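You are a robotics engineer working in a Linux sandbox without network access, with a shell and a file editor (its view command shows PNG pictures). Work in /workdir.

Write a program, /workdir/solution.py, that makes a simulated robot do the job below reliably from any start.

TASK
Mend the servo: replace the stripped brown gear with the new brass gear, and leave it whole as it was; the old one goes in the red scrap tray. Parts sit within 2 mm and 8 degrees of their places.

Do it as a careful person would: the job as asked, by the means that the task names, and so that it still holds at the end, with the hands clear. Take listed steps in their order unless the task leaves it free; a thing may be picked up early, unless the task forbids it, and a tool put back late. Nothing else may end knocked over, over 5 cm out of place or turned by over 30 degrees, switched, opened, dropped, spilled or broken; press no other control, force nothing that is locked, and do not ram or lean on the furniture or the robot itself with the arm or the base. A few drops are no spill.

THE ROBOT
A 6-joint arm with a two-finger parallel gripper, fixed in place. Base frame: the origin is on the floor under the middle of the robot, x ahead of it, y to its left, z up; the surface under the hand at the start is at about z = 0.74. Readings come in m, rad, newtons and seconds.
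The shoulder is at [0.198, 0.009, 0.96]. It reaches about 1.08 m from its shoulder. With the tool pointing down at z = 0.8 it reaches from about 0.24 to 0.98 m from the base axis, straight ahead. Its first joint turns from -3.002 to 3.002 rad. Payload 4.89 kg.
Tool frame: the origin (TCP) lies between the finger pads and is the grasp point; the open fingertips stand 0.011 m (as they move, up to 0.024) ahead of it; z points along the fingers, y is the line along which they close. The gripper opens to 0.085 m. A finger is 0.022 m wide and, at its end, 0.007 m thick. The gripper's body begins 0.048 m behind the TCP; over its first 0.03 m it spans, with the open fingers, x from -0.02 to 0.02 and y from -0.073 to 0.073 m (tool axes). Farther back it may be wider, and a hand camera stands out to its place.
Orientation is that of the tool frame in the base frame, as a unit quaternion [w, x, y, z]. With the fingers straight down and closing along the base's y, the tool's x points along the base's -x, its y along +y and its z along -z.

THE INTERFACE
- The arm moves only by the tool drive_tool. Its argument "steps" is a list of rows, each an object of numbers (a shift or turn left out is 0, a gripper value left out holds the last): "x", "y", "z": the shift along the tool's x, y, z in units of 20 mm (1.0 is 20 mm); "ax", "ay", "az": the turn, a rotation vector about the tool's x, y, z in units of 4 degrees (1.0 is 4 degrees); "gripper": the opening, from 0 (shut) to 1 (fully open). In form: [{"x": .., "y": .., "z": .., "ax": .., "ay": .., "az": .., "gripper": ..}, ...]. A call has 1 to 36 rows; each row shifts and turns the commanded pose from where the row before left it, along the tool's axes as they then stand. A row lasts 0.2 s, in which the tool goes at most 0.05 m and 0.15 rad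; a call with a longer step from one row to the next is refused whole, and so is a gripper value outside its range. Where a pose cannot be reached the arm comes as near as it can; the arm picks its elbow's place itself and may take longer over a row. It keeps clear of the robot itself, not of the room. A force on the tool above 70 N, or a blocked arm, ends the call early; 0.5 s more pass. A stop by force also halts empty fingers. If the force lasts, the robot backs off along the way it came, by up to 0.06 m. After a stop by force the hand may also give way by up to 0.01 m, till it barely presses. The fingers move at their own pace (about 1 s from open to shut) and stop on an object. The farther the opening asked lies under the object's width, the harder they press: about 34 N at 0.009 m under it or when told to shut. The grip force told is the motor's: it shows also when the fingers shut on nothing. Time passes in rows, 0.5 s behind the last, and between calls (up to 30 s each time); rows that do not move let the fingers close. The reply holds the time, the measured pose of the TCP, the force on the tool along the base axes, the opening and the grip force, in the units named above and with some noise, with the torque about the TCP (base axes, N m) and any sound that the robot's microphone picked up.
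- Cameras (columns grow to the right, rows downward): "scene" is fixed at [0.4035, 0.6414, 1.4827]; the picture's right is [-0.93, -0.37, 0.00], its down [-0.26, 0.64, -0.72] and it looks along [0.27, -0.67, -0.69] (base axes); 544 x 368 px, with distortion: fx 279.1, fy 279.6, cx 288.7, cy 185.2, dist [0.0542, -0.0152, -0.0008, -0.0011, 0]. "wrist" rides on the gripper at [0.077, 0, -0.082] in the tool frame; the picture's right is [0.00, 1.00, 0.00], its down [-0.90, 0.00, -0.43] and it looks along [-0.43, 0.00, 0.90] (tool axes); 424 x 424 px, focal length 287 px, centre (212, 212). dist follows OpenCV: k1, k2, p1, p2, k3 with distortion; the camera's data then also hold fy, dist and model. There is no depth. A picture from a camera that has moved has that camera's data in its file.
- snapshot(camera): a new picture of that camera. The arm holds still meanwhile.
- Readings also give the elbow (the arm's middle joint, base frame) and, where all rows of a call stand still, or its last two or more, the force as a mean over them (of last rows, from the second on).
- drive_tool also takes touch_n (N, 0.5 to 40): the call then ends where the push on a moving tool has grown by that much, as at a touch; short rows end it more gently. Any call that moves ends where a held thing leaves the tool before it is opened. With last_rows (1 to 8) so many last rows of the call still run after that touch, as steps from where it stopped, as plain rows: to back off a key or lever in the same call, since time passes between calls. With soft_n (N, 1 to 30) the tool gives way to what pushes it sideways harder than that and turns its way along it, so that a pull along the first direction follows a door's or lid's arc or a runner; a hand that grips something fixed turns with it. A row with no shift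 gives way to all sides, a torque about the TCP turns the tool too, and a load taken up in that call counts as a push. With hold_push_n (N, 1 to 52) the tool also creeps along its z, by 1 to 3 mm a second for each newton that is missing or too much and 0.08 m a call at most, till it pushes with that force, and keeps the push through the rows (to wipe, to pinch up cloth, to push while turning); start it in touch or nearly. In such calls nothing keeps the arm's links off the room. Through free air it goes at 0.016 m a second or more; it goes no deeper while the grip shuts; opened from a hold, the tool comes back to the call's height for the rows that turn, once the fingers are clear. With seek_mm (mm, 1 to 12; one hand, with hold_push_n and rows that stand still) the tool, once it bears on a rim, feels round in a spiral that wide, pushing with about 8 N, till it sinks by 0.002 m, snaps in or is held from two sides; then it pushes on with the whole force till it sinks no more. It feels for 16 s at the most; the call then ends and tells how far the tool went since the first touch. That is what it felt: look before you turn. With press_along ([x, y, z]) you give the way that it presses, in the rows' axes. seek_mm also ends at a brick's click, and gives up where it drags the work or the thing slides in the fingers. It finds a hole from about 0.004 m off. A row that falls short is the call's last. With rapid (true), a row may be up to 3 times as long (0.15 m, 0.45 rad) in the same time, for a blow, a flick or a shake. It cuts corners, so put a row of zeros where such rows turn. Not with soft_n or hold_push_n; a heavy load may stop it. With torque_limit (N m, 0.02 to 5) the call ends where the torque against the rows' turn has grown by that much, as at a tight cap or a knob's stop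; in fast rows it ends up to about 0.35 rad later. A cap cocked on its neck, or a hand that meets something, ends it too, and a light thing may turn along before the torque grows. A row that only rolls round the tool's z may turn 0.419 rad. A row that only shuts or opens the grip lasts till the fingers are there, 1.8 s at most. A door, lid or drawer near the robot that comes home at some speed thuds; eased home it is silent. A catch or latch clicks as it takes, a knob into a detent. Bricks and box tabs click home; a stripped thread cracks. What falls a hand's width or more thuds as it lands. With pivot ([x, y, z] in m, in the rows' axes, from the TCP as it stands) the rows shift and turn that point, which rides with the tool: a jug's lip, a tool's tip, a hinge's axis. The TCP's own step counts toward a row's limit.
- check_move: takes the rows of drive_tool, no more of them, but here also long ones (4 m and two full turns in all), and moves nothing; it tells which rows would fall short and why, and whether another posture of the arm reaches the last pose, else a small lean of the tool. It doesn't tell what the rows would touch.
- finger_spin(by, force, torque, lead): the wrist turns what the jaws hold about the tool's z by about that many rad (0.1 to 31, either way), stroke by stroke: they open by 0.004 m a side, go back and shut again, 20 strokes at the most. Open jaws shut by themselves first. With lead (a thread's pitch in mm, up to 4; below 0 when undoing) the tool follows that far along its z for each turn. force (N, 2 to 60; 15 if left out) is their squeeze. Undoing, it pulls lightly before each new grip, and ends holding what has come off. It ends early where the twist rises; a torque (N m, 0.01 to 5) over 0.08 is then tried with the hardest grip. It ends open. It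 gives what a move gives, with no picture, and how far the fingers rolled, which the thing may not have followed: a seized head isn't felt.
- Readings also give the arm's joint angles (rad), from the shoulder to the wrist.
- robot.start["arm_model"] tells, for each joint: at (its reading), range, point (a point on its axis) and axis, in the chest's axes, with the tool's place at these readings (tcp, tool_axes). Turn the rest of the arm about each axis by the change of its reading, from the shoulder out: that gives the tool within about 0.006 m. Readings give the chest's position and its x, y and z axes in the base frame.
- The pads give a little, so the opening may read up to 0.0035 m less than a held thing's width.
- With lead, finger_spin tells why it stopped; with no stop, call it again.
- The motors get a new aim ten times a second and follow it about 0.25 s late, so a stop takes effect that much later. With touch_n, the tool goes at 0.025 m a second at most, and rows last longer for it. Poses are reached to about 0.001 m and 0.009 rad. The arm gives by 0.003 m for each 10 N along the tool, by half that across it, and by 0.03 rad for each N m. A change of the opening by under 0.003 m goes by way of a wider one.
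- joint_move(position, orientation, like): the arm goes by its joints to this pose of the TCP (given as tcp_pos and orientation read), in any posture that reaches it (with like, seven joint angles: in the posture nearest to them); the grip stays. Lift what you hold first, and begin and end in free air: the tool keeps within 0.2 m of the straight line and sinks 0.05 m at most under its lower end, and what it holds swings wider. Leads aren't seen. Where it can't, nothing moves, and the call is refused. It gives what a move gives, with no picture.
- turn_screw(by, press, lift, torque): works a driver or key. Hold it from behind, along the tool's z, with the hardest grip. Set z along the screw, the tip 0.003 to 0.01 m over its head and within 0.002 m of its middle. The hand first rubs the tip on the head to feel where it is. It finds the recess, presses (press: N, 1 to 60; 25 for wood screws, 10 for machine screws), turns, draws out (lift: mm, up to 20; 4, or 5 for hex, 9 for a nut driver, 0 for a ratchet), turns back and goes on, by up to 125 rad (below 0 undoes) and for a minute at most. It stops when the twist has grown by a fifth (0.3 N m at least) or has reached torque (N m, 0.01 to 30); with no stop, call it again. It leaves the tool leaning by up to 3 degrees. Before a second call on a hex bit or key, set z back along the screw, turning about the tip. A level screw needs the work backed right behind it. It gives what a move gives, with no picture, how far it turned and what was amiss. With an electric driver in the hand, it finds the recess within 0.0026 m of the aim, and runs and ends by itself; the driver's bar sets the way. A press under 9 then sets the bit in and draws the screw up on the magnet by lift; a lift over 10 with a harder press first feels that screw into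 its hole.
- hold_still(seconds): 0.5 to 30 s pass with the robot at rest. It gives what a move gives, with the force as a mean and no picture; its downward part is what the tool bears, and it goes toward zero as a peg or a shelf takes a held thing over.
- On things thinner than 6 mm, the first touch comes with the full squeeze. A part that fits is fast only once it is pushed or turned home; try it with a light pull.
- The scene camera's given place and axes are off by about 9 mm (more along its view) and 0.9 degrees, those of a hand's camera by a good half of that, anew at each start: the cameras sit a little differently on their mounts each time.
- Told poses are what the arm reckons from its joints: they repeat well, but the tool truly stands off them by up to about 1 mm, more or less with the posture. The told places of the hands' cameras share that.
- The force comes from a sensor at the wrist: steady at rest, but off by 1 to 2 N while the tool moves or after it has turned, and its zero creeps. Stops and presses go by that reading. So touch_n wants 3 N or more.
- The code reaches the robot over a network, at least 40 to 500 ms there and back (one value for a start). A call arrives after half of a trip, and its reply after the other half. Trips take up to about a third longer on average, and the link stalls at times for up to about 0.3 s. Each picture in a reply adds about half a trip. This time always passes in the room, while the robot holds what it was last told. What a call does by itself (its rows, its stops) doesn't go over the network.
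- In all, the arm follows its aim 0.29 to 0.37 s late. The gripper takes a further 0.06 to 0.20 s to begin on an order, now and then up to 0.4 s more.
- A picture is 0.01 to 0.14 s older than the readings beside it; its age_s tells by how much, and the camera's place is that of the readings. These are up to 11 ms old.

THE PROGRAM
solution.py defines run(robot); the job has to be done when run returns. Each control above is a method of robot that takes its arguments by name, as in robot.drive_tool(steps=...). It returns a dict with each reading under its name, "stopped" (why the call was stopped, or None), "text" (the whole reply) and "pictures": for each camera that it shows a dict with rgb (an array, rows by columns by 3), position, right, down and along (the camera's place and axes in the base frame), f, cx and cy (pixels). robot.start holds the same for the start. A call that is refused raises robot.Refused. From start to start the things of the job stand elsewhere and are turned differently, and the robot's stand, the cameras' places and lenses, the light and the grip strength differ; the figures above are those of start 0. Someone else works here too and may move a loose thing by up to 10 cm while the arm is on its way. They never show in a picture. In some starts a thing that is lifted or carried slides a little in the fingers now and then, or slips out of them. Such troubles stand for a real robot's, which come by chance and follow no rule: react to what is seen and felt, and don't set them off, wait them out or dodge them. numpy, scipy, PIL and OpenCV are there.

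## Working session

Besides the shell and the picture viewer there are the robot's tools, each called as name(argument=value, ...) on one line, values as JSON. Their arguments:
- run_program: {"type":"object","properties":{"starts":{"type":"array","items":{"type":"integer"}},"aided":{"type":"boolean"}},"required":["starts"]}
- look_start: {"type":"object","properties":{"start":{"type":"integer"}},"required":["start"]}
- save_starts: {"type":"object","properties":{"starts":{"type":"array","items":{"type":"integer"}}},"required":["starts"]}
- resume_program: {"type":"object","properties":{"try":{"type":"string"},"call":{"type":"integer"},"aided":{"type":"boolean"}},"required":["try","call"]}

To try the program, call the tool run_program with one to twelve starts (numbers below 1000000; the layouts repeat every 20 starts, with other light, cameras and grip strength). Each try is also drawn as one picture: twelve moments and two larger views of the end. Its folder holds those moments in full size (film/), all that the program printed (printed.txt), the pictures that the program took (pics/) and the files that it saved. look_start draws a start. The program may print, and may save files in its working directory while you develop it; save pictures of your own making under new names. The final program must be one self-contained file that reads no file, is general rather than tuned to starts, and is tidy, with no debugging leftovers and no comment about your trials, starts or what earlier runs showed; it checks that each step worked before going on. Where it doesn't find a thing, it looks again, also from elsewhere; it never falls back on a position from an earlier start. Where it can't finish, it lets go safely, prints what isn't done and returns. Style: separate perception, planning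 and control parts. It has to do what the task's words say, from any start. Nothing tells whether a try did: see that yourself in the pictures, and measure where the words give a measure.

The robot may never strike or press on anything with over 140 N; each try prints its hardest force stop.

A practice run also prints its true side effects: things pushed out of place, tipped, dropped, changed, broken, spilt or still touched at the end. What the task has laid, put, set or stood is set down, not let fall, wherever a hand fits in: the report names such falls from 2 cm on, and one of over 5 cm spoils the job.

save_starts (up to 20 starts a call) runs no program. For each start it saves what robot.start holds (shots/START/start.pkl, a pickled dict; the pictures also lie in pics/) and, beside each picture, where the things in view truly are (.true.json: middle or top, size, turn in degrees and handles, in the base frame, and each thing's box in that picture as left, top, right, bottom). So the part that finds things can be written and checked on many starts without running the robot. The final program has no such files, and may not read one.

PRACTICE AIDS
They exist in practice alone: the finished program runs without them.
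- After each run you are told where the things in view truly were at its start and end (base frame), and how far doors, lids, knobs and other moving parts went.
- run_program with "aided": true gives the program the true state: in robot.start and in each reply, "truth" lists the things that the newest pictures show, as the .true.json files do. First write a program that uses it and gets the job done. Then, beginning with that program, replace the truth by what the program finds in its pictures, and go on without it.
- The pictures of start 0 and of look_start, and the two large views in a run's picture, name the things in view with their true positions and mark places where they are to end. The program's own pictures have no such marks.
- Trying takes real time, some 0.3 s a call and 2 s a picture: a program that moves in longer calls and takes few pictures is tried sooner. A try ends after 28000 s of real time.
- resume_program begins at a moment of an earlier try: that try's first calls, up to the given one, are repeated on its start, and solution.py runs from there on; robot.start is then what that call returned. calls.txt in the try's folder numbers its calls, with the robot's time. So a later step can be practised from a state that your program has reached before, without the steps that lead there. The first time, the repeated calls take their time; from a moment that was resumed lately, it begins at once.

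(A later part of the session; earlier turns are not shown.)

```bash
cd /workdir && ls && ls src dev && wc -l src/* && cat dev/build.sh && cat dev/ed.py
```

```text
dev
pics
runs
shots
solution.py
src
start0
dev:
base.py
build.sh
cal.pkl
calls.py
collect.py
cov.py
ed.py
exp.py
finds.py
last_dev.py
lib.py
m_scene0.png
m_scene10.png
m_wrist0.png
mont.py
scores.py
show.py
stats.py
t1.py
t2.py
t3.py
t4.py
t5.py
v.png
v2.png
vis.py
wrap.py

src:
a_geometry.py
b_things.py
c_perception.py
d_planning.py
e_control.py
f_job.py
  186 src/a_geometry.py
  112 src/b_things.py
  295 src/c_perception.py
  110 src/d_planning.py
  127 src/e_control.py
  374 src/f_job.py
 1204 total
#!/bin/bash
cd /workdir; cat src/[a-f]_*.py > solution.py; [ "$1" = dev ] && cat dev/wrap.py >> solution.py; [ -n "$2" ] && cat $2 >> solution.py; python -c "import solution" ; rm -rf __pycache__; wc -l solution.py
def sub(f,a,b):
    import glob
    f=glob.glob(f'/workdir/src/{f}_*.py')[0]
    s=open(f).read(); assert s.count(a)==1,(f,a,s.count(a)); open(f,'w').write(s.replace(a,b))
def between(f,a,b,new):
    import glob
    f=glob.glob(f'/workdir/src/{f}_*.py')[0]
    s=open(f).read(); i=s.index(a); j=s.index(b,i+1) if b else len(s); open(f,'w').write(s[:i]+new+s[j:])
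```

```bash
cd /workdir && cat src/e_control.py src/f_job.py
```

```text
# ======================================================================================
# Control
# ======================================================================================

ROW_SHIFT, ROW_TURN, MOST_ROWS = 20 * MM, 4 * DEG, 36


class Unfinished(Exception):
    """A step cannot be done."""


class Slipped(Exception):
    """The held part has left the fingers."""


def path_rows(start, goal, step):
    """Rows along the straight line from start to goal, turning the way that the wrist can."""
    def swing(pose):
        return wrap(pose.yaw - homeward(pose.p))

    turn = (swing(goal) - swing(start) + wrap(homeward(goal.p) - homeward(start.p))) * UP
    lean = rotation_vector(goal.R @ start.turned(turn).R.T)
    shift = goal.p - start.p
    count = int(max(np.linalg.norm(shift) / step, np.linalg.norm(turn + lean) / 0.12)) + 1
    poses = [start.turned(t * turn).turned(t * lean).shifted(t * shift) for t in np.linspace(0, 1, count + 1)]
    changes = [a.inverse() @ b for a, b in zip(poses, poses[1:])]
    return [dict(zip(("x", "y", "z", "ax", "ay", "az"),
                     np.r_[change.p / ROW_SHIFT, rotation_vector(change.R) / ROW_TURN].tolist()))
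            for change in changes]


class Arm:
    """Moves the tool. Rows shift the commanded pose, so that pose is kept track of as `aim`."""

    def __init__(self, robot):
        self.robot, self.reading = robot, robot.start
        self.aim = self.pose
        self.holding, self.snapped = False, False

    @property
    def pose(self):
        w, x, y, z = self.reading["orientation"]
        return Pose(self.reading["tcp_pos"], Rotation.from_quat([x, y, z, w]).as_matrix())

    @property
    def gap(self):
        return self.reading["finger_gap"]

    @property
    def load(self):
        return self.reading.get("mean force", self.reading["ft_force"])[2]

    def drive(self, rows, goal, **options):
        """Run rows that lead to goal; returns whether they ran to their end."""
        for first in range(0, len(rows), MOST_ROWS):
            self.reading = self.robot.drive_tool(steps=rows[first:first + MOST_ROWS], **options)
            self.snapped |= "snap" in str(self.reading.get("heard"))
            slipped = self.holding and (self.gap < 2 * MM or "left the tool" in str(self.reading["stopped"]))
            if slipped or self.reading["stopped"]:
                break
        self.aim = goal.at_height(self.pose.p[2]) if self.reading["stopped"] else goal
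        off = self.aim.inverse() @ self.pose
        if np.linalg.norm(off.p) > 6 * MM or np.linalg.norm(rotation_vector(off.R)) > 2 * DEG:
            self.aim = self.pose
        if slipped:
            self.holding = False
            raise Slipped
        return self.aim is goal

    def move(self, *way, step=35 * MM, rest=2, **options):
        rows = [row for start, goal in zip((self.aim, *way), way) for row in path_rows(start, goal, step)]
        return self.drive(rows + [{}] * rest, way[-1], **options)

    def rise(self, by, step=15 * MM, rest=0):
        return self.move(self.aim.shifted(by * UP), step=step, rest=rest)

    def travel(self, goal, over):
        """Go to goal, crossing no lower than the height over; returns whether the arm reaches that far."""
        height = max(over, goal.p[2], self.aim.p[2])
        above = drawn_in(goal.at_height(height))
        if self.aim.p[2] < height - 3 * MM:
            self.move(drawn_in(self.aim.at_height(height)), step=25 * MM, rest=0)
        arrived = self.move(above, above, goal)
        if self.reading["stopped"]:
            raise Unfinished("the arm was stopped on its way")
        return arrived

    def trim(self, tolerance):
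        """The tool stops up to a millimetre off its aim, differently each time: come in anew till it is near."""
        goal = self.aim
        for attempt in range(10):
            error = self.pose.p - goal.p
            if np.hypot(*error[:2]) < tolerance * (1 + 0.15 * attempt) and abs(error[2]) < 0.7 * MM:
                return
            self.aim = goal.shifted(0.35 * error)
            self.move(goal.shifted(5 * MM * UP).turned(2 * DEG * UP), goal)

    def lower(self, z):
        """Come straight down to the height z; returns False if something is in the way."""
        return self.move(self.aim.at_height(z), step=4 * MM, touch_n=4)

    def press(self, lowest, force):
        """Go down till something bears the force, ease off and return that height; None if nothing does."""
        free = self.load
        for _ in range(30):
            if self.load - free < 1 and self.aim.p[2] > lowest + MM:
                self.move(self.aim.at_height(lowest), step=0.8 * MM, rest=0, touch_n=3)
            self.rise(-MM, rest=2)
            height = self.pose.p[2]
            if self.load - free > force:
                self.move(self.aim.at_height(height), rest=0)
                return height
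            if height < lowest:
                break
        return None

    def open(self, gap):
        self.holding = False
        self.drive([{"gripper": min(gap / FULL_OPENING, 1.0)}, {}], self.aim)

    def grip(self, width):
        """Shut the fingers; returns whether they hold something of that width."""
        self.drive([{"gripper": 0.0}, {}, {}], self.aim)
        self.holding = abs(self.gap - width) < 2.5 * MM
        return self.holding


# ======================================================================================
# The job
# ======================================================================================

TRIES = 6


class Scout:
    """Carries the hand camera about and keeps the bench's poses up to date."""

    def __init__(self, robot, arm, bench):
        self.robot, self.arm, self.bench = robot, arm, bench
        self.mount = Pose()

    def look(self, hiders=()):
        view = View(self.robot.snapshot(camera="wrist")["pictures"]["wrist"], self.mount, hiders)
        view.hiders.append((hand_shape(self.arm.gap), view.tool))
        return view

    def look_from(self, tool, hiders=()):
        self.arm.travel(tool, self.bench.table_z + CARRY_HEIGHT)
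        return self.look(hiders)

    def overlook(self, place, hiders=(), aside=0.0):
        tool = Pose.downward([*place[:2], self.bench.table_z + OVERVIEW_HEIGHT], homeward(place))
        return self.look_from(drawn_in(tool @ Pose([0, aside, 0])), hiders)

    def find(self, thing, places, depth=4 * MM):
        """Look for a thing from above each place in turn; it may seem off the table's level by depth.

        What looks like it has to stand on the table when seen from two sides, as a printed picture does not.
        """
        shape, z, before = thing.shape, self.bench.table_z, self.bench.poses.get(thing)
        hiders = [] if thing is SERVO else self.bench.solids(but=[thing])

        def unexpected(pose):
            return before is None or level_distance(pose.p, before.p) > 0.12

        for place, baseline in zip(places, cycle([0.07, 0.1])):
            for pose in sorted(sightings(self.overlook(place, hiders), thing, z, depth), key=unexpected):
                if within_reach(pose.p):
                    views = [self.overlook(pose.p, hiders, aside) for aside in (-baseline, baseline)]
                    pose, _ = recognise(views[0], shape, pose, 0.8 * shape.radius, np.pi, depth)
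                    pose, score = triangulate(views, shape, pose)
                    if score > (GOOD_FIT if unexpected(pose) else FAIR_FIT) and abs(pose.p[2] - z) < depth + 12 * MM:
                        return pose
        raise Unfinished(f"the {thing.name} was not found")

    def find_loose(self, thing):
        before = self.bench.poses.get(thing, self.bench.poses[SERVO])
        pose = self.find(thing, lookouts(before.p))
        yaw = before.yaw if thing in self.bench.poses else homeward(pose.p) + np.pi
        self.bench.poses[thing] = like_turned(pose, thing.shape, yaw)

    def hints(self):
        """Places where the scene camera shows something like the servo or the scrap tray."""
        start = self.robot.start
        joints = [(Shape([Box(*[(-75, 75)] * 3)]), Pose(np.add(point, start["chest position"])))
                  for point in start["arm_model"]["point"][:-1]]
        view = View(start["pictures"]["scene"], hiders=joints)
        return [place for thing in (SERVO, TRAY)
                for place in list(filter(within_reach, patches(view, thing, self.bench.table_z, 8)))[:1]]

    def find_servo(self):
        """Find the closed servo, and use it to learn how the hand camera sits and how high the table is."""
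        places = self.hints() + sweep(self.arm.pose.p)
        for attempt in range(TRIES):
            servo = self.find(SERVO, places, 15 * MM)
            places.insert(0, servo.p)
            turn = (0, 30, -30)[attempt % 3] * DEG
            view = self.look_from(Pose.downward(servo.p + 0.2 * UP, homeward(servo.p) + turn))
            servo, _ = recognise(view, CLOSED_SERVO, servo, 15 * MM, depth=5 * MM)
            wheel, score = recognise(view, WHEEL, servo.shifted(RED_WHEEL.seat[2] * MM * UP), 28 * MM, np.pi)
            if score < FAIR_FIT:
                continue
            if servo.inner(wheel.p)[0] > 0:
                servo = servo.turned(np.pi * UP)
            views = []
            for tool in calibration_poses(wheel.p, max(servo.p[2], self.bench.table_z)):
                self.arm.move(tool)
                views.append(self.look())
            mount, (servo, wheel), scores = calibrate(views, [(CLOSED_SERVO, servo), (WHEEL, wheel)])
            if scores[:, 0].min() < FAIR_FIT or np.median(scores[:, 1]) < GOOD_FIT:
                continue
            if table_z := self.feel_height(servo):
                self.mount = mount.shifted((servo.p[2] - table_z) * UP @ CAMERA_MOUNT.R)
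                self.bench.table_z, self.bench.poses[SERVO] = table_z, servo.at_height(table_z)
                return
        raise Unfinished("the servo could not be measured")

    def feel_height(self, servo):
        """The table's height, by a touch on the wheel: pictures cannot tell a higher table from a lower camera."""
        wheel = servo.outer(np.array(RED_WHEEL.seat) * MM)
        stack = wheel[2] - servo.p[2] + WHEEL_HEIGHT + fingertip_reach(0)
        low, high = np.sort([servo.p[2], self.bench.table_z]) + stack
        self.arm.move(Pose.downward([*wheel[:2], high + 14 * MM], homeward(wheel)))
        self.arm.open(0)
        height = self.arm.press(low - 10 * MM, 2)
        self.arm.rise(20 * MM)
        return height and height - stack

    def check_servo(self, view):
        """Update the servo's pose from a close view; returns whether it still is about where it was."""
        bench, before = self.bench, self.bench.poses[SERVO]
        pose, score = recognise(view, OPEN_SERVO, before, 8 * MM, 6 * DEG)
        if score < GOOD_FIT:
            pose = like_turned(self.find(SERVO, lookouts(before.p)), CLOSED_SERVO, before.yaw)
        bench.poses[SERVO] = pose.at_height(bench.table_z)
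        return score >= GOOD_FIT and level_distance(pose.p, before.p) < 3 * MM

    def check_tray(self, view):
        """Update the scrap tray's pose from a view; returns whether it still is about where it was."""
        before = self.bench.poses[TRAY]
        pose, score = recognise(view, SCRAP_TRAY, before, 15 * MM, 6 * DEG)
        if score < FAIR_FIT:
            self.find_loose(TRAY)
            return False
        self.bench.poses[TRAY] = pose
        return level_distance(pose.p, before.p) < 5 * MM

    def parking_place(self, part):
        servo = self.bench.poses[SERVO].p
        centre = servo + 0.14 * heading(homeward(servo))
        for aside in (0, -0.12, 0.12):
            if pose := parking_pose(part, self.bench, *bare_table(self.overlook(centre, aside=aside), centre)):
                return pose
        raise Unfinished(f"there is no room to lay the {part.name}")

    def measure(self, part, attempt=0):
        """Look at a part from one side and then from just over its grasp; returns its pose, or None."""
        bench, expected, seated = self.bench, self.bench.pose(part), part in self.bench.seated
        hiders = bench.solids(but=[part, SERVO] if seated else [part]) + [(MIDDLE_PIN, bench.poses[SERVO])]
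        hover = hover_pose(part, expected, hiders)
        turn = (60, -45)[attempt % 2] * DEG * np.sign(wrap(homeward(hover.p) - hover.yaw) or 1)
        side = self.look_from(hover.turned(turn * UP).at_height(bench.table_z + CARRY_HEIGHT), hiders)
        pose, score = recognise(side, part.shape, expected, (5 if seated else 25) * MM, 24 * DEG)
        if score > FAIR_FIT:
            near = self.look_from(hover_pose(part, pose, hiders), hiders)
            pose, score = triangulate([side, near], part.shape, pose)
        return pose if score > FAIR_FIT else None

    def locate(self, part):
        """Measure a loose part, and search for it if it is not where it was."""
        for attempt in range(TRIES):
            if pose := self.measure(part, attempt):
                self.bench.poses[part] = pose
                return pose
            self.find_loose(part)
        raise Unfinished(f"the {part.name} could not be measured")

    def locate_seat(self, part):
        """Measure the servo from just over the grasp of a part that sits on it."""
        bench = self.bench
        for _ in range(TRIES):
            if self.check_servo(self.look_from(hover_pose(part, bench.seat(part)), bench.solids(but=[SERVO]))):
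                return bench.seat(part)
        raise Unfinished("the servo could not be measured")


class Mender:
    """Takes the steps of the job, and checks each."""

    def __init__(self, robot):
        self.arm, self.bench = Arm(robot), Bench()
        self.scout = Scout(robot, self.arm, self.bench)
        self.held = None        # the part in the hand
        self.grip = None        # its pose in the tool frame
        self.rest = None        # where it can be laid aside
        self.misses = 0         # grasps that have failed in a row

    def steps(self):
        """Each step's name, action, check and thing."""
        return ([("find the servo, the scrap tray and the brass gear", self.survey, self.is_found, BRASS_GEAR)]
                + [(f"take off the {part.name}", self.take_off, self.is_off, part)
                   for part in (RED_WHEEL, BLACK_COVER, GREY_GEAR)]
                + [("put the brown gear in the scrap tray", self.scrap, self.is_scrapped, BROWN_GEAR)]
                + [(f"fit the {part.name}", self.fit, self.is_fitted, part)
                   for part in (BRASS_GEAR, GREY_GEAR, BLACK_COVER, RED_WHEEL)]
                + [("see that the brown gear is still in the scrap tray", self.scrap, self.is_scrapped, BROWN_GEAR)])

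    def take(self, action, check, part):
        """Repeat an action until its check passes."""
        for _ in range(TRIES):
            if check(part):
                return
            try:
                action(part)
            except Slipped:
                self.note_slip()
        if not check(part):
            raise Unfinished(f"each try with the {part.name} failed")

    # Checks

    def is_found(self, part):
        return part in self.bench.poses

    def is_off(self, part):
        return part not in self.bench.seated and self.scout.locate(part) is not None

    def is_scrapped(self, part):
        bench = self.bench
        if part in bench.seated:
            return False
        view = self.scout.overlook(bench.poses[TRAY].p, bench.solids(but=[TRAY, part]))
        self.scout.check_tray(view)
        pose, score = recognise(view, part.shape, bench.poses[part], 50 * MM)
        return score > GOOD_FIT and TRAY_INSIDE.distance(bench.poses[TRAY].inner(pose.p)) < 0

    def is_fitted(self, part):
        if part not in self.bench.seated:
            return False
        for attempt in range(2):
            if pose := self.scout.measure(part, attempt):
                off = self.bench.seat(part).inverse() @ pose
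                if np.hypot(*off.p[:2]) < 1.7 * MM and abs(off.p[2]) < part.slack and abs(off.yaw) < 5 * DEG:
                    return True
        return False

    # Actions

    def survey(self, spare):
        self.scout.find_servo()
        self.scout.find_loose(TRAY)
        self.scout.find_loose(spare)

    def take_off(self, part):
        self.rest = self.scout.parking_place(part)
        if self.pick(part):
            self.lay_aside()

    def scrap(self, part):
        bench, self.rest = self.bench, None
        if not self.pick(part):
            return
        for _ in range(TRIES):
            tray = bench.poses[TRAY].p
            place = Pose.upright([*tray[:2], bench.table_z + TRAY_FLOOR], homeward(tray) + np.pi)
            view = self.look_past_part(place, 25 * MM, bench.solids(but=[TRAY]))
            if self.scout.check_tray(view) and self.set_down(place):
                return
        self.lay_aside()

    def fit(self, part):
        if not self.pick(part):
            return
        for nudge in NUDGES:
            if not self.sight_seat(part):
                break
            if self.insert(part, nudge):
                self.bench.seated.add(part)
                self.let_go()
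                return
        self.lay_aside()

    # Handling

    def carry_to(self, tool):
        if not self.arm.travel(tool, self.bench.table_z + CARRY_HEIGHT):
            raise Unfinished("a place is out of the arm's reach")

    def pick(self, part):
        """Grip a part and lift it clear; returns whether that worked."""
        arm, bench = self.arm, self.bench
        arm.open(part.width + FINGER_ROOM)
        if part in bench.seated:
            pose, turn = self.scout.locate_seat(part), 0
        else:
            pose = self.rest = self.scout.locate(part)
            turns = grasp_turns(part, pose, bench.solids(but=[part]))
            turn = turns[self.misses // 2 % len(turns)]
        tool = grasp_pose(part, pose.turned(turn * UP))
        if turn:
            self.carry_to(tool.at_height(bench.table_z + CARRY_HEIGHT))
        arm.move(tool.shifted(HOVER * UP))
        arm.trim(0.35 * MM)
        if not (arm.lower(tool.p[2]) and arm.grip(part.width)):
            self.misses += 1
            arm.open(part.width + FINGER_ROOM)
            arm.rise(HOVER)
            return False
        grip = tool.inverse() @ (pose if part.shape.period else pose.turned(turn * UP))
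        self.held, self.grip, self.misses = part, grip.shifted((arm.pose.inner(pose.p) - grip.p) * [1, 0, 1]), 0
        bench.seated.discard(part)
        bench.poses.pop(part, None)
        arm.rise(part.entry + 3 * MM, 3 * MM)
        return True

    def let_go(self):
        part, self.held = self.held, None
        self.arm.open(part.width + FINGER_ROOM)
        self.arm.rise(HOVER, 10 * MM, rest=1)

    def note_slip(self):
        """Take a part that has left the fingers to be right below them, until it is seen."""
        bench, part, pose = self.bench, self.held, self.arm.pose @ self.grip
        if level_distance(pose.p, bench.seat(part).p) < 3 * MM:
            bench.seated.add(part)
        else:
            bench.poses[part] = Pose.upright([*pose.p[:2], bench.table_z], pose.yaw)
        self.held = None
        self.arm.rise(HOVER)
        self.arm.open(part.width + FINGER_ROOM)

    def set_down(self, pose):
        """Lower the held part to pose, and let go if it is felt to stand there; returns whether it does."""
        tool = pose @ self.grip.inverse()
        self.carry_to(tool.shifted(HOVER * UP))
        if not (self.arm.lower(tool.p[2] + 10 * MM) and self.arm.press(tool.p[2] - 10 * MM, 2)):
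            return False
        self.bench.poses[self.held] = pose
        self.let_go()
        return True

    def lay_aside(self):
        for _ in range(TRIES):
            if self.rest and self.set_down(self.rest):
                return
            self.rest = self.scout.parking_place(self.held)
        raise Unfinished(f"the {self.held.name} could not be set down")

    def look_past_part(self, pose, back, hiders):
        """Look at the place where the held part is to go, with the hand drawn back from it."""
        tool = (pose @ self.grip.inverse()).at_height(self.bench.table_z + CARRY_HEIGHT + 10 * MM)
        view = self.scout.look_from(tool @ Pose([-back, 0, 0]), hiders)
        view.hiders.append((self.held.shape, view.tool @ self.grip))
        return view

    def sight_seat(self, part):
        """Measure the servo and the part in the fingers; returns False if the part has slid in them."""
        bench = self.bench
        for _ in range(TRIES):
            view = self.look_past_part(bench.seat(part), 25 * MM + part.shape.radius, bench.solids(but=[SERVO]))
            if self.scout.check_servo(view):
                view.hiders = [(hand_shape(self.arm.gap), view.tool)]
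                grip = held_pose(view, part.shape, self.grip)
                self.grip = grip or self.grip
                return grip is not None
        raise Unfinished("the servo could not be measured")

    def insert(self, part, nudge):
        """Lower the held part on its seat; returns whether it went home."""
        arm, seat = self.arm, self.bench.seat(part)
        tool = seat.shifted(seat.R @ nudge) @ self.grip.inverse()
        self.carry_to(tool.shifted((part.clear + 8 * MM) * UP))
        arm.snapped = False
        arm.trim(0.25 * MM)
        arm.lower(tool.p[2] + part.entry + 3 * MM)
        height = arm.press(tool.p[2] - 3 * MM, 5.5 if part.snaps else 3.5)
        if height and (arm.snapped or height < tool.p[2] + part.slack):
            return True
        arm.rise(part.entry + 3 * MM, 3 * MM)
        return False

    def leave(self):
        """Set down what is still held, and take the hand clear."""
        with suppress(Slipped, Unfinished):
            if self.held:
                self.lay_aside()
        self.arm.holding = False
        self.arm.move(drawn_in(self.arm.aim.at_height(self.bench.table_z + OVERVIEW_HEIGHT)), step=25 * MM)


def run(robot):
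    mender = Mender(robot)
    steps = mender.steps()
    try:
        while steps:
            mender.take(*steps[0][1:])
            steps.pop(0)
        print("The servo is mended and the brown gear is in the scrap tray.")
    except (Unfinished, robot.Refused) as reason:
        print(f"Stopped: {reason}. Not done: {'; '.join(step[0] for step in steps)}.")
    mender.leave()
```

```bash
cd /workdir && cat src/a_geometry.py src/b_things.py src/d_planning.py
```

```text
"""Mend the servo: swap its stripped gear for the new brass one and close it up again.

Wheel, cover and output gear (with the bearing left on it) are laid on the table, the worn
gear goes into the scrap tray, and the new gear and the other parts are fitted in reverse order.

Sections: geometry, the things of the job, perception, planning, control, the job.
Lengths are in metres, except in the descriptions of shapes, which are in millimetres.
"""
from contextlib import suppress
from dataclasses import dataclass, replace
from functools import cached_property
from itertools import cycle

import cv2
import numpy as np
from scipy.optimize import least_squares
from scipy.spatial.transform import Rotation

# ======================================================================================
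# Geometry
# ======================================================================================

MM = 1e-3
DEG = np.pi / 180
UP = np.array([0.0, 0.0, 1.0])


def rotation(vector):
    return Rotation.from_rotvec(vector).as_matrix()


def rotation_vector(matrix):
    return Rotation.from_matrix(matrix).as_rotvec()


def wrap(angle, period=2 * np.pi):
    return (angle + period / 2) % period - period / 2


def heading(angle):
    """Level unit vector(s) at the given angle(s) from the x axis."""
    return np.stack([np.cos(angle), np.sin(angle), np.zeros_like(angle)], -1)


def level_distance(a, b):
    return np.linalg.norm(np.asarray(a)[..., :2] - np.asarray(b)[..., :2], axis=-1)


class Pose:
    """A place p and axes R (as columns)."""

    def __init__(self, p=(0, 0, 0), R=np.eye(3)):
        self.p, self.R = np.array(p, float), np.array(R, float)

    @classmethod
    def upright(cls, p, yaw=0.0):
        return cls(p, rotation(yaw * UP))

    @classmethod
    def downward(cls, p, yaw):
        """A tool pose with the fingers down and the x axis, the camera's side, at yaw."""
        return cls(p, rotation(yaw * UP) @ np.diag([1.0, -1.0, -1.0]))

    def __matmul__(self, other):
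        return Pose(self.outer(other.p), self.R @ other.R)

    def inverse(self):
        return Pose(-self.p @ self.R, self.R.T)

    def outer(self, points):
        return np.asarray(points) @ self.R.T + self.p

    def inner(self, points):
        return (np.asarray(points) - self.p) @ self.R

    def shifted(self, shift):
        return Pose(self.p + shift, self.R)

    def at_height(self, z):
        return Pose([self.p[0], self.p[1], z], self.R)

    def turned(self, vector, about=None):
        about = self.p if about is None else about
        turn = rotation(vector)
        return Pose(about + turn @ (self.p - about), turn @ self.R)

    @property
    def yaw(self):
        return np.arctan2(self.R[1, 0], self.R[0, 0])

    @property
    def tilt(self):
        return np.arccos(np.clip(self.R[2, 2], -1, 1))


class Box:
    def __init__(self, x, y, z):
        self.low, self.high = np.sort(np.array([x, y, z], float)).T * MM

    def distance(self, points):
        """How far points lie outside, negative within."""
        return np.maximum(self.low - points, points - self.high).max(-1)

    def points(self, spacing=6 * MM):
        axes = [np.linspace(a, b, int((b - a) / spacing) + 2) for a, b in zip(self.low, self.high)]
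        return np.stack(np.meshgrid(*axes), -1).reshape(-1, 3)


class Cylinder:
    def __init__(self, radius, z):
        self.radius, self.z = radius * MM, np.array(z) * MM

    def distance(self, points):
        radial = np.hypot(points[..., 0], points[..., 1]) - self.radius
        return np.maximum(radial, np.maximum(self.z[0] - points[..., 2], points[..., 2] - self.z[1]))

    def points(self):
        rim = self.radius * heading(np.arange(0, 360, 15) * DEG)
        return np.concatenate([rim + z * UP for z in self.z])


# Which colour mix is stronger inside an outline than outside it; ANY takes any contrast.
ANY, DARK, RED, BLUE = (0, 0, 0), (-0.8, -0.2, 0), (0.8, -1.6, 0.8), (-0.8, 0, 0.8)
NAVY, NOT_NAVY = (-1.2, 0, 0.7), (1.2, 0, -0.7)
# An outline shows always, or only where the wall that it bounds faces to or from the camera.
ALWAYS, NEAR_SIDE, FAR_SIDE = 0, 1, -1


@dataclass
class Outline:
    """Points on an edge of a thing, with their outward directions."""
    points: np.ndarray
    outward: np.ndarray
    size: float             # half the width of what it bounds
    colour: tuple
    side: int = ALWAYS
    blur: float = 0.5       # how sharply it shows, in pixels
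    share: float = 1.0      # how much it counts among the thing's outlines


def circles(radius, z, colour, centres=((0, 0, 0),), size=None, **style):
    outward = heading(np.linspace(0, 2 * np.pi, int(8 + 3 * radius) // 2 * 2, endpoint=False))
    points = np.concatenate([centre + radius * outward + z * UP for centre in centres])
    return Outline(points * MM, np.tile(outward, (len(centres), 1)), (size or radius) * MM, colour, **style)


def rectangle(length, width, z, colour, **style):
    points, outward = [], []
    for quarter, (reach, span) in enumerate([(length, width), (width, length)] * 2):
        out, along = heading(quarter * np.pi / 2), heading((quarter + 1) * np.pi / 2)
        for step in np.linspace(-0.44, 0.44, 20):
            points.append(out * reach / 2 + along * span * step + z * UP)
            outward.append(out)
    return Outline(np.array(points) * MM, np.array(outward), width / 2 * MM, colour, **style)


class Shape:
    """A thing's solids and the outlines by which it is seen. Its origin is amid its foot."""

    def __init__(self, solids, outlines=(), period=0.0):
        self.solids, self.period = solids, period
        if outlines:
            counts = [len(o.points) for o in outlines]
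            self.points = np.concatenate([o.points for o in outlines])
            self.outward = np.concatenate([o.outward for o in outlines])
            self.colour = np.repeat([o.colour for o in outlines], counts, 0).astype(np.float32)
            self.size = np.repeat([o.size for o in outlines], counts)
            self.side = np.repeat([o.side for o in outlines], counts)
            self.blur = np.repeat([o.blur for o in outlines], counts)
            self.share = np.repeat([o.share / n for o, n in zip(outlines, counts)], counts)
            self.radius = np.hypot(*self.points.T[:2]).max()
            self.middle = self.points[:, 2].mean() * UP

    def distance(self, points):
        return np.min([solid.distance(points) for solid in self.solids], 0)

    def body(self):
        return np.concatenate([solid.points() for solid in self.solids])


def like_turned(pose, shape, yaw):
    """Of the poses in which a shape looks the same, the one whose yaw is nearest to the given one."""
    turn = wrap(yaw - pose.yaw)
    return pose.turned((turn - (wrap(turn, shape.period) if shape.period else 0)) * UP)


# ======================================================================================
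# The things of the job
# ======================================================================================

NOMINAL_TABLE_Z = 0.74
FULL_OPENING = 0.085
CAMERA_MOUNT = Pose([0.077, 0, -0.0815], rotation([0, -25.5 * DEG, 0]) @ rotation(90 * DEG * UP))


def fingertip_reach(gap):
    """How far the fingertips stand ahead of the TCP at an opening."""
    return np.interp(gap / MM, [0, 10, 22, 34, 45, 60, 85], [24.2, 24.5, 24.3, 23.5, 22, 19.1, 10.9]) * MM


def hand_shape(gap):
    """Fingers, linkage, body and camera in the tool frame."""
    half, tip = gap / 2 / MM, fingertip_reach(gap) / MM
    solids = [Box((-40, 40), (-45, 45), (-140, -78)), Box((-20, 20), (-73, 73), (-78, -48))]
    for side in (-1, 1):
        solids += [Box((-11.5, 11.5), (side * half, side * (half + 8)), (tip - 18, tip)),
                   Box((-12, 12), (side * half, side * (half + 17)), (tip - 38, tip - 18)),
                   Box((-20, 20), (side * (half - 2), side * (0.6 * half + 48)), (-48, tip - 38))]
    return Shape(solids)


CAMERA_BODY = Box((40, 105), (-35, 35), (-125, -68))

PLATE_OUTLINE = rectangle(119.9, 83.9, 11.6, BLUE)
VICE_SOLIDS = [Box((-59, 59), (-41, 41), (0, 11.5)), Box((-41, 41), (-31, 31), (0, 30)),
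               Box((-43, 43), (-15, 15), (0, 51)), Box((-33, 33), (-16, 16), (0, 52.5)),
               Box((-29, 14), (-12, 12), (54, 62))]
OUTPUT_X, MIDDLE_X = -16.0, 0.9

OPEN_SERVO = Shape(VICE_SOLIDS + [Box((-29, 14), (-12, 12), (54, 67)), Box((-19, 3), (-3, 3), (54, 78))],
                   [PLATE_OUTLINE, rectangle(67.5, 33.5, 53.1, RED, side=FAR_SIDE)], 2 * np.pi)
MIDDLE_PIN = Shape([Box((MIDDLE_X - 2.5, MIDDLE_X + 2.5), (-2.5, 2.5), (72, 78))])
CLOSED_SERVO = Shape(VICE_SOLIDS + [Box((-34, 34), (-17, 17), (54, 81))], [PLATE_OUTLINE], np.pi)
SCRAP_TRAY = Shape([Box((-58, 58), (y, y + 2), (0, 29)) for y in (-48, 46)]
                   + [Box((x, x + 2), (-48, 48), (0, 29)) for x in (-58, 56)],
                   [rectangle(120, 100, 30, RED, side=FAR_SIDE, blur=1.5),
                    rectangle(118, 98, 0, RED, side=NEAR_SIDE, blur=2)], np.pi)
TRAY_INSIDE = Box((-50, 50), (-40, 40), (-10, 20))
TRAY_FLOOR, WHEEL_HEIGHT = 4 * MM, 10 * MM

WHEEL = Shape([Cylinder(14, (4.5, 8.8)), Cylinder(7, (0, 4.5))],
              [circles(0.9, 10, DARK, 11.5 * heading(np.arange(8) * 45 * DEG), share=2),
               circles(15, 9.1, RED, side=FAR_SIDE, blur=1), circles(14.5, 3.4, RED, side=NEAR_SIDE, blur=2)],
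              45 * DEG)
COVER = Shape([Box((-33.5, 33.5), (-16.5, 16.5), (0, 27))],
              [rectangle(67.7, 33.7, 27.5, ANY, side=FAR_SIDE), rectangle(68.4, 34.4, 1, ANY, side=NEAR_SIDE)],
              np.pi)
OUTPUT_GEAR = Shape([Cylinder(11, (0, 5.2)), Cylinder(9, (6, 10.2)), Cylinder(5, (11, 16)), Cylinder(4, (16, 23.6))],
                    [circles(1.0, 23.9, DARK, blur=0.3),
                     circles(8.25, 10.6, NAVY, size=1.2), circles(6.3, 10.4, NOT_NAVY, size=1.2, share=0.5),
                     circles(12.3, 5.4, ANY, side=FAR_SIDE, blur=2), circles(12.3, 0, ANY, side=NEAR_SIDE, blur=2)])
GEAR = Shape([Cylinder(11, (0, 2.8)), Cylinder(4.5, (2.8, 11.6))],
             [circles(1.45, 11.9, DARK, blur=0.3, share=0.7),
              circles(12.3, 3, ANY, side=FAR_SIDE, blur=1.5), circles(12.3, 0.2, ANY, side=NEAR_SIDE, blur=1.5)])


def blueness(r, g, b):
    return np.log(b / np.maximum(r, g)).clip(0)


def redness(r, g, b):
    return (r - 2 * g + np.minimum(r, b)).clip(0) / (r + g + b)


def yellowness(r, g, b):
    return 3 * (2 * g - r - b) / (r + g + b)


def darkness(r, g, b):
    return -np.log(r + 0.5 * g)


def greyness(r, g, b):
    return np.log(b) - 1.4 * np.log(r)


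@dataclass(eq=False)
class Thing:
    name: str
    shape: Shape
    tint: callable          # the colour measure by which it stands out from what is around it


@dataclass(eq=False)
class Part(Thing):
    seat: tuple             # where its foot belongs on the servo (mm)
    tips: tuple             # where the fingertips go, from its foot (mm)
    width: float            # between the fingers there
    entry: float            # how high over its seat it first meets the servo
    clear: float            # how high over its seat it is free to move sideways
    slack: float            # how far off its seat's height it may appear and still be home
    snaps: bool = False
    grip_turn: float = 0.0


SERVO = Thing("servo", CLOSED_SERVO, blueness)
TRAY = Thing("scrap tray", SCRAP_TRAY, redness)
RED_WHEEL = Part("wheel", WHEEL, redness, seat=(OUTPUT_X, 0, 84), tips=(0, 0, 1.3), width=29 * MM,
                 entry=7 * MM, clear=7 * MM, slack=1.3 * MM, snaps=True, grip_turn=15 * DEG)
BLACK_COVER = Part("cover", COVER, darkness, seat=(0, 0, 54), tips=(0, 0, 5), width=34 * MM,
                   entry=13 * MM, clear=37 * MM, slack=1.3 * MM, snaps=True)
GREY_GEAR = Part("output gear", OUTPUT_GEAR, greyness, seat=(OUTPUT_X, 0, 67), tips=(0, 0, 12), width=9.6 * MM,
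                 entry=11 * MM, clear=11 * MM, slack=2 * MM)
BROWN_GEAR = Part("brown gear", GEAR, darkness, seat=(MIDDLE_X, 0, 62), tips=(2, 0, 5), width=8.4 * MM,
                  entry=16 * MM, clear=16 * MM, slack=4.5 * MM)
BRASS_GEAR = replace(BROWN_GEAR, name="brass gear", tint=yellowness)


# ======================================================================================
# Planning
# ======================================================================================

CARRY_HEIGHT = 0.145        # of the TCP over the table: a held part clears the servo
OVERVIEW_HEIGHT = 0.34      # the hand clears all that stands on the table
HOVER = 35 * MM             # how high over a grasp the hand stops to look
FINGER_ROOM = 12 * MM       # how much wider than a part the fingers open
NUDGES = [np.zeros(3)] + [radius * MM * heading(angle * DEG) for radius, first in ((0.8, 0), (1.4, 45))
                          for angle in first + np.array([0, 180, 90, 270])]


class Bench:
    """What is known of the things on the table."""

    def __init__(self):
        self.table_z = NOMINAL_TABLE_Z
        self.poses = {}     # of what stands by itself
        self.seated = {RED_WHEEL, BLACK_COVER, GREY_GEAR, BROWN_GEAR}

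    def seat(self, part):
        return self.poses[SERVO] @ Pose(np.array(part.seat) * MM)

    def pose(self, thing):
        return self.seat(thing) if thing in self.seated else self.poses[thing]

    def solids(self, but=()):
        known = [*self.poses, *self.seated] if SERVO in self.poses else []
        return [(OPEN_SERVO if thing is SERVO else thing.shape, self.pose(thing))
                for thing in known if thing not in but]


def homeward(place):
    """The yaw at a place that points to the robot."""
    return np.arctan2(-place[1], -place[0])


def within_reach(place):
    return 0.33 < np.hypot(place[0], place[1]) < 0.95


def drawn_in(tool):
    """The tool pose, taken toward the robot as far as the arm needs at that height."""
    excess = np.hypot(*tool.p[:2]) - np.interp(tool.p[2], [0.8, 0.9, 1.1], [0.96, 0.94, 0.85])
    return tool.shifted(max(excess, 0) * heading(homeward(tool.p)))


def lookouts(centre):
    """Places to look from for a thing that should be near centre."""
    frame = Pose.upright(centre, homeward(centre))
    places = [frame.outer([near, side, 0]) for near, side in
              [(0, 0), (0, 0.2), (0, -0.2), (0.15, 0), (-0.1, 0.1), (-0.1, -0.1), (0.12, 0.35), (0.12, -0.35)]]
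    return [place for place in places if within_reach(place)]


def sweep(start):
    """Places to look from on an arc about the robot, beginning at the hand."""
    return [-0.6 * heading(homeward(start) + turn * DEG) for turn in (0, -25, 25, -50, 50)]


def calibration_poses(wheel, table_z):
    """Tool poses that show the servo from several sides and in several parts of the picture."""
    stations = [(70, 0, 0, 130), (35, -40, 40, 130), (0, 0, 0, 210), (0, -50, 0, 130),
                (-35, -40, -40, 130), (-70, 0, 0, 130)]
    return [Pose.downward([*wheel[:2], table_z], homeward(wheel) + turn * DEG) @ Pose(np.array([x, y, -z]) * MM)
            for turn, x, y, z in stations]


def grasp_pose(part, pose):
    """The tool pose that grips a part standing at pose."""
    tips = Pose.upright(pose.p, pose.yaw).outer(np.array(part.tips) * MM)
    return Pose.downward(tips + fingertip_reach(part.width) * UP, pose.yaw + np.pi + part.grip_turn)


def clearance(part, pose, solids):
    """How far the open hand stays from solids when it is about to grip a part at pose."""
    hand = Shape(hand_shape(part.width + FINGER_ROOM).solids + [CAMERA_BODY])
    tool = grasp_pose(part, pose)
    return min((hand.distance(tool.inner(at.outer(shape.body()))).min() for shape, at in solids), default=np.inf)


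def hover_pose(part, pose, solids=()):
    """The tool pose over a grasp, raised until the hand is clear of solids."""
    pose = pose.shifted(HOVER * UP)
    while clearance(part, pose, solids) < 8 * MM:
        pose = pose.shifted(10 * MM * UP)
    return grasp_pose(part, pose)


def grasp_turns(part, pose, solids):
    """The turns of the hand about a part that give as good a grip, the clearest and smallest first."""
    turns = [0, 45, -45, 90, -90] if part.shape.period < np.pi else [0]
    return sorted(np.array(turns) * DEG, key=lambda turn: -min(clearance(part, pose.turned(turn * UP), solids), 8 * MM))


def parking_pose(part, bench, places, room):
    """Where to lay a part: on bare table on the robot's side of the servo, as near as the hand allows."""
    servo = bench.poses[SERVO]
    away = level_distance(places, servo.p)
    fit = (room > max(part.shape.radius + 20 * MM, 45 * MM)) & (away > 0.1)
    fit &= (places - servo.p) @ heading(homeward(servo.p)) > 0.4 * away
    for pose in bench.poses.values():
        fit &= level_distance(places, pose.p) > 75 * MM
    for place in places[fit][np.argsort(away[fit])]:
        pose = Pose.upright(place, servo.yaw)
        if within_reach(place) and clearance(part, pose, bench.solids()) > 20 * MM:
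            return pose
    return None
```

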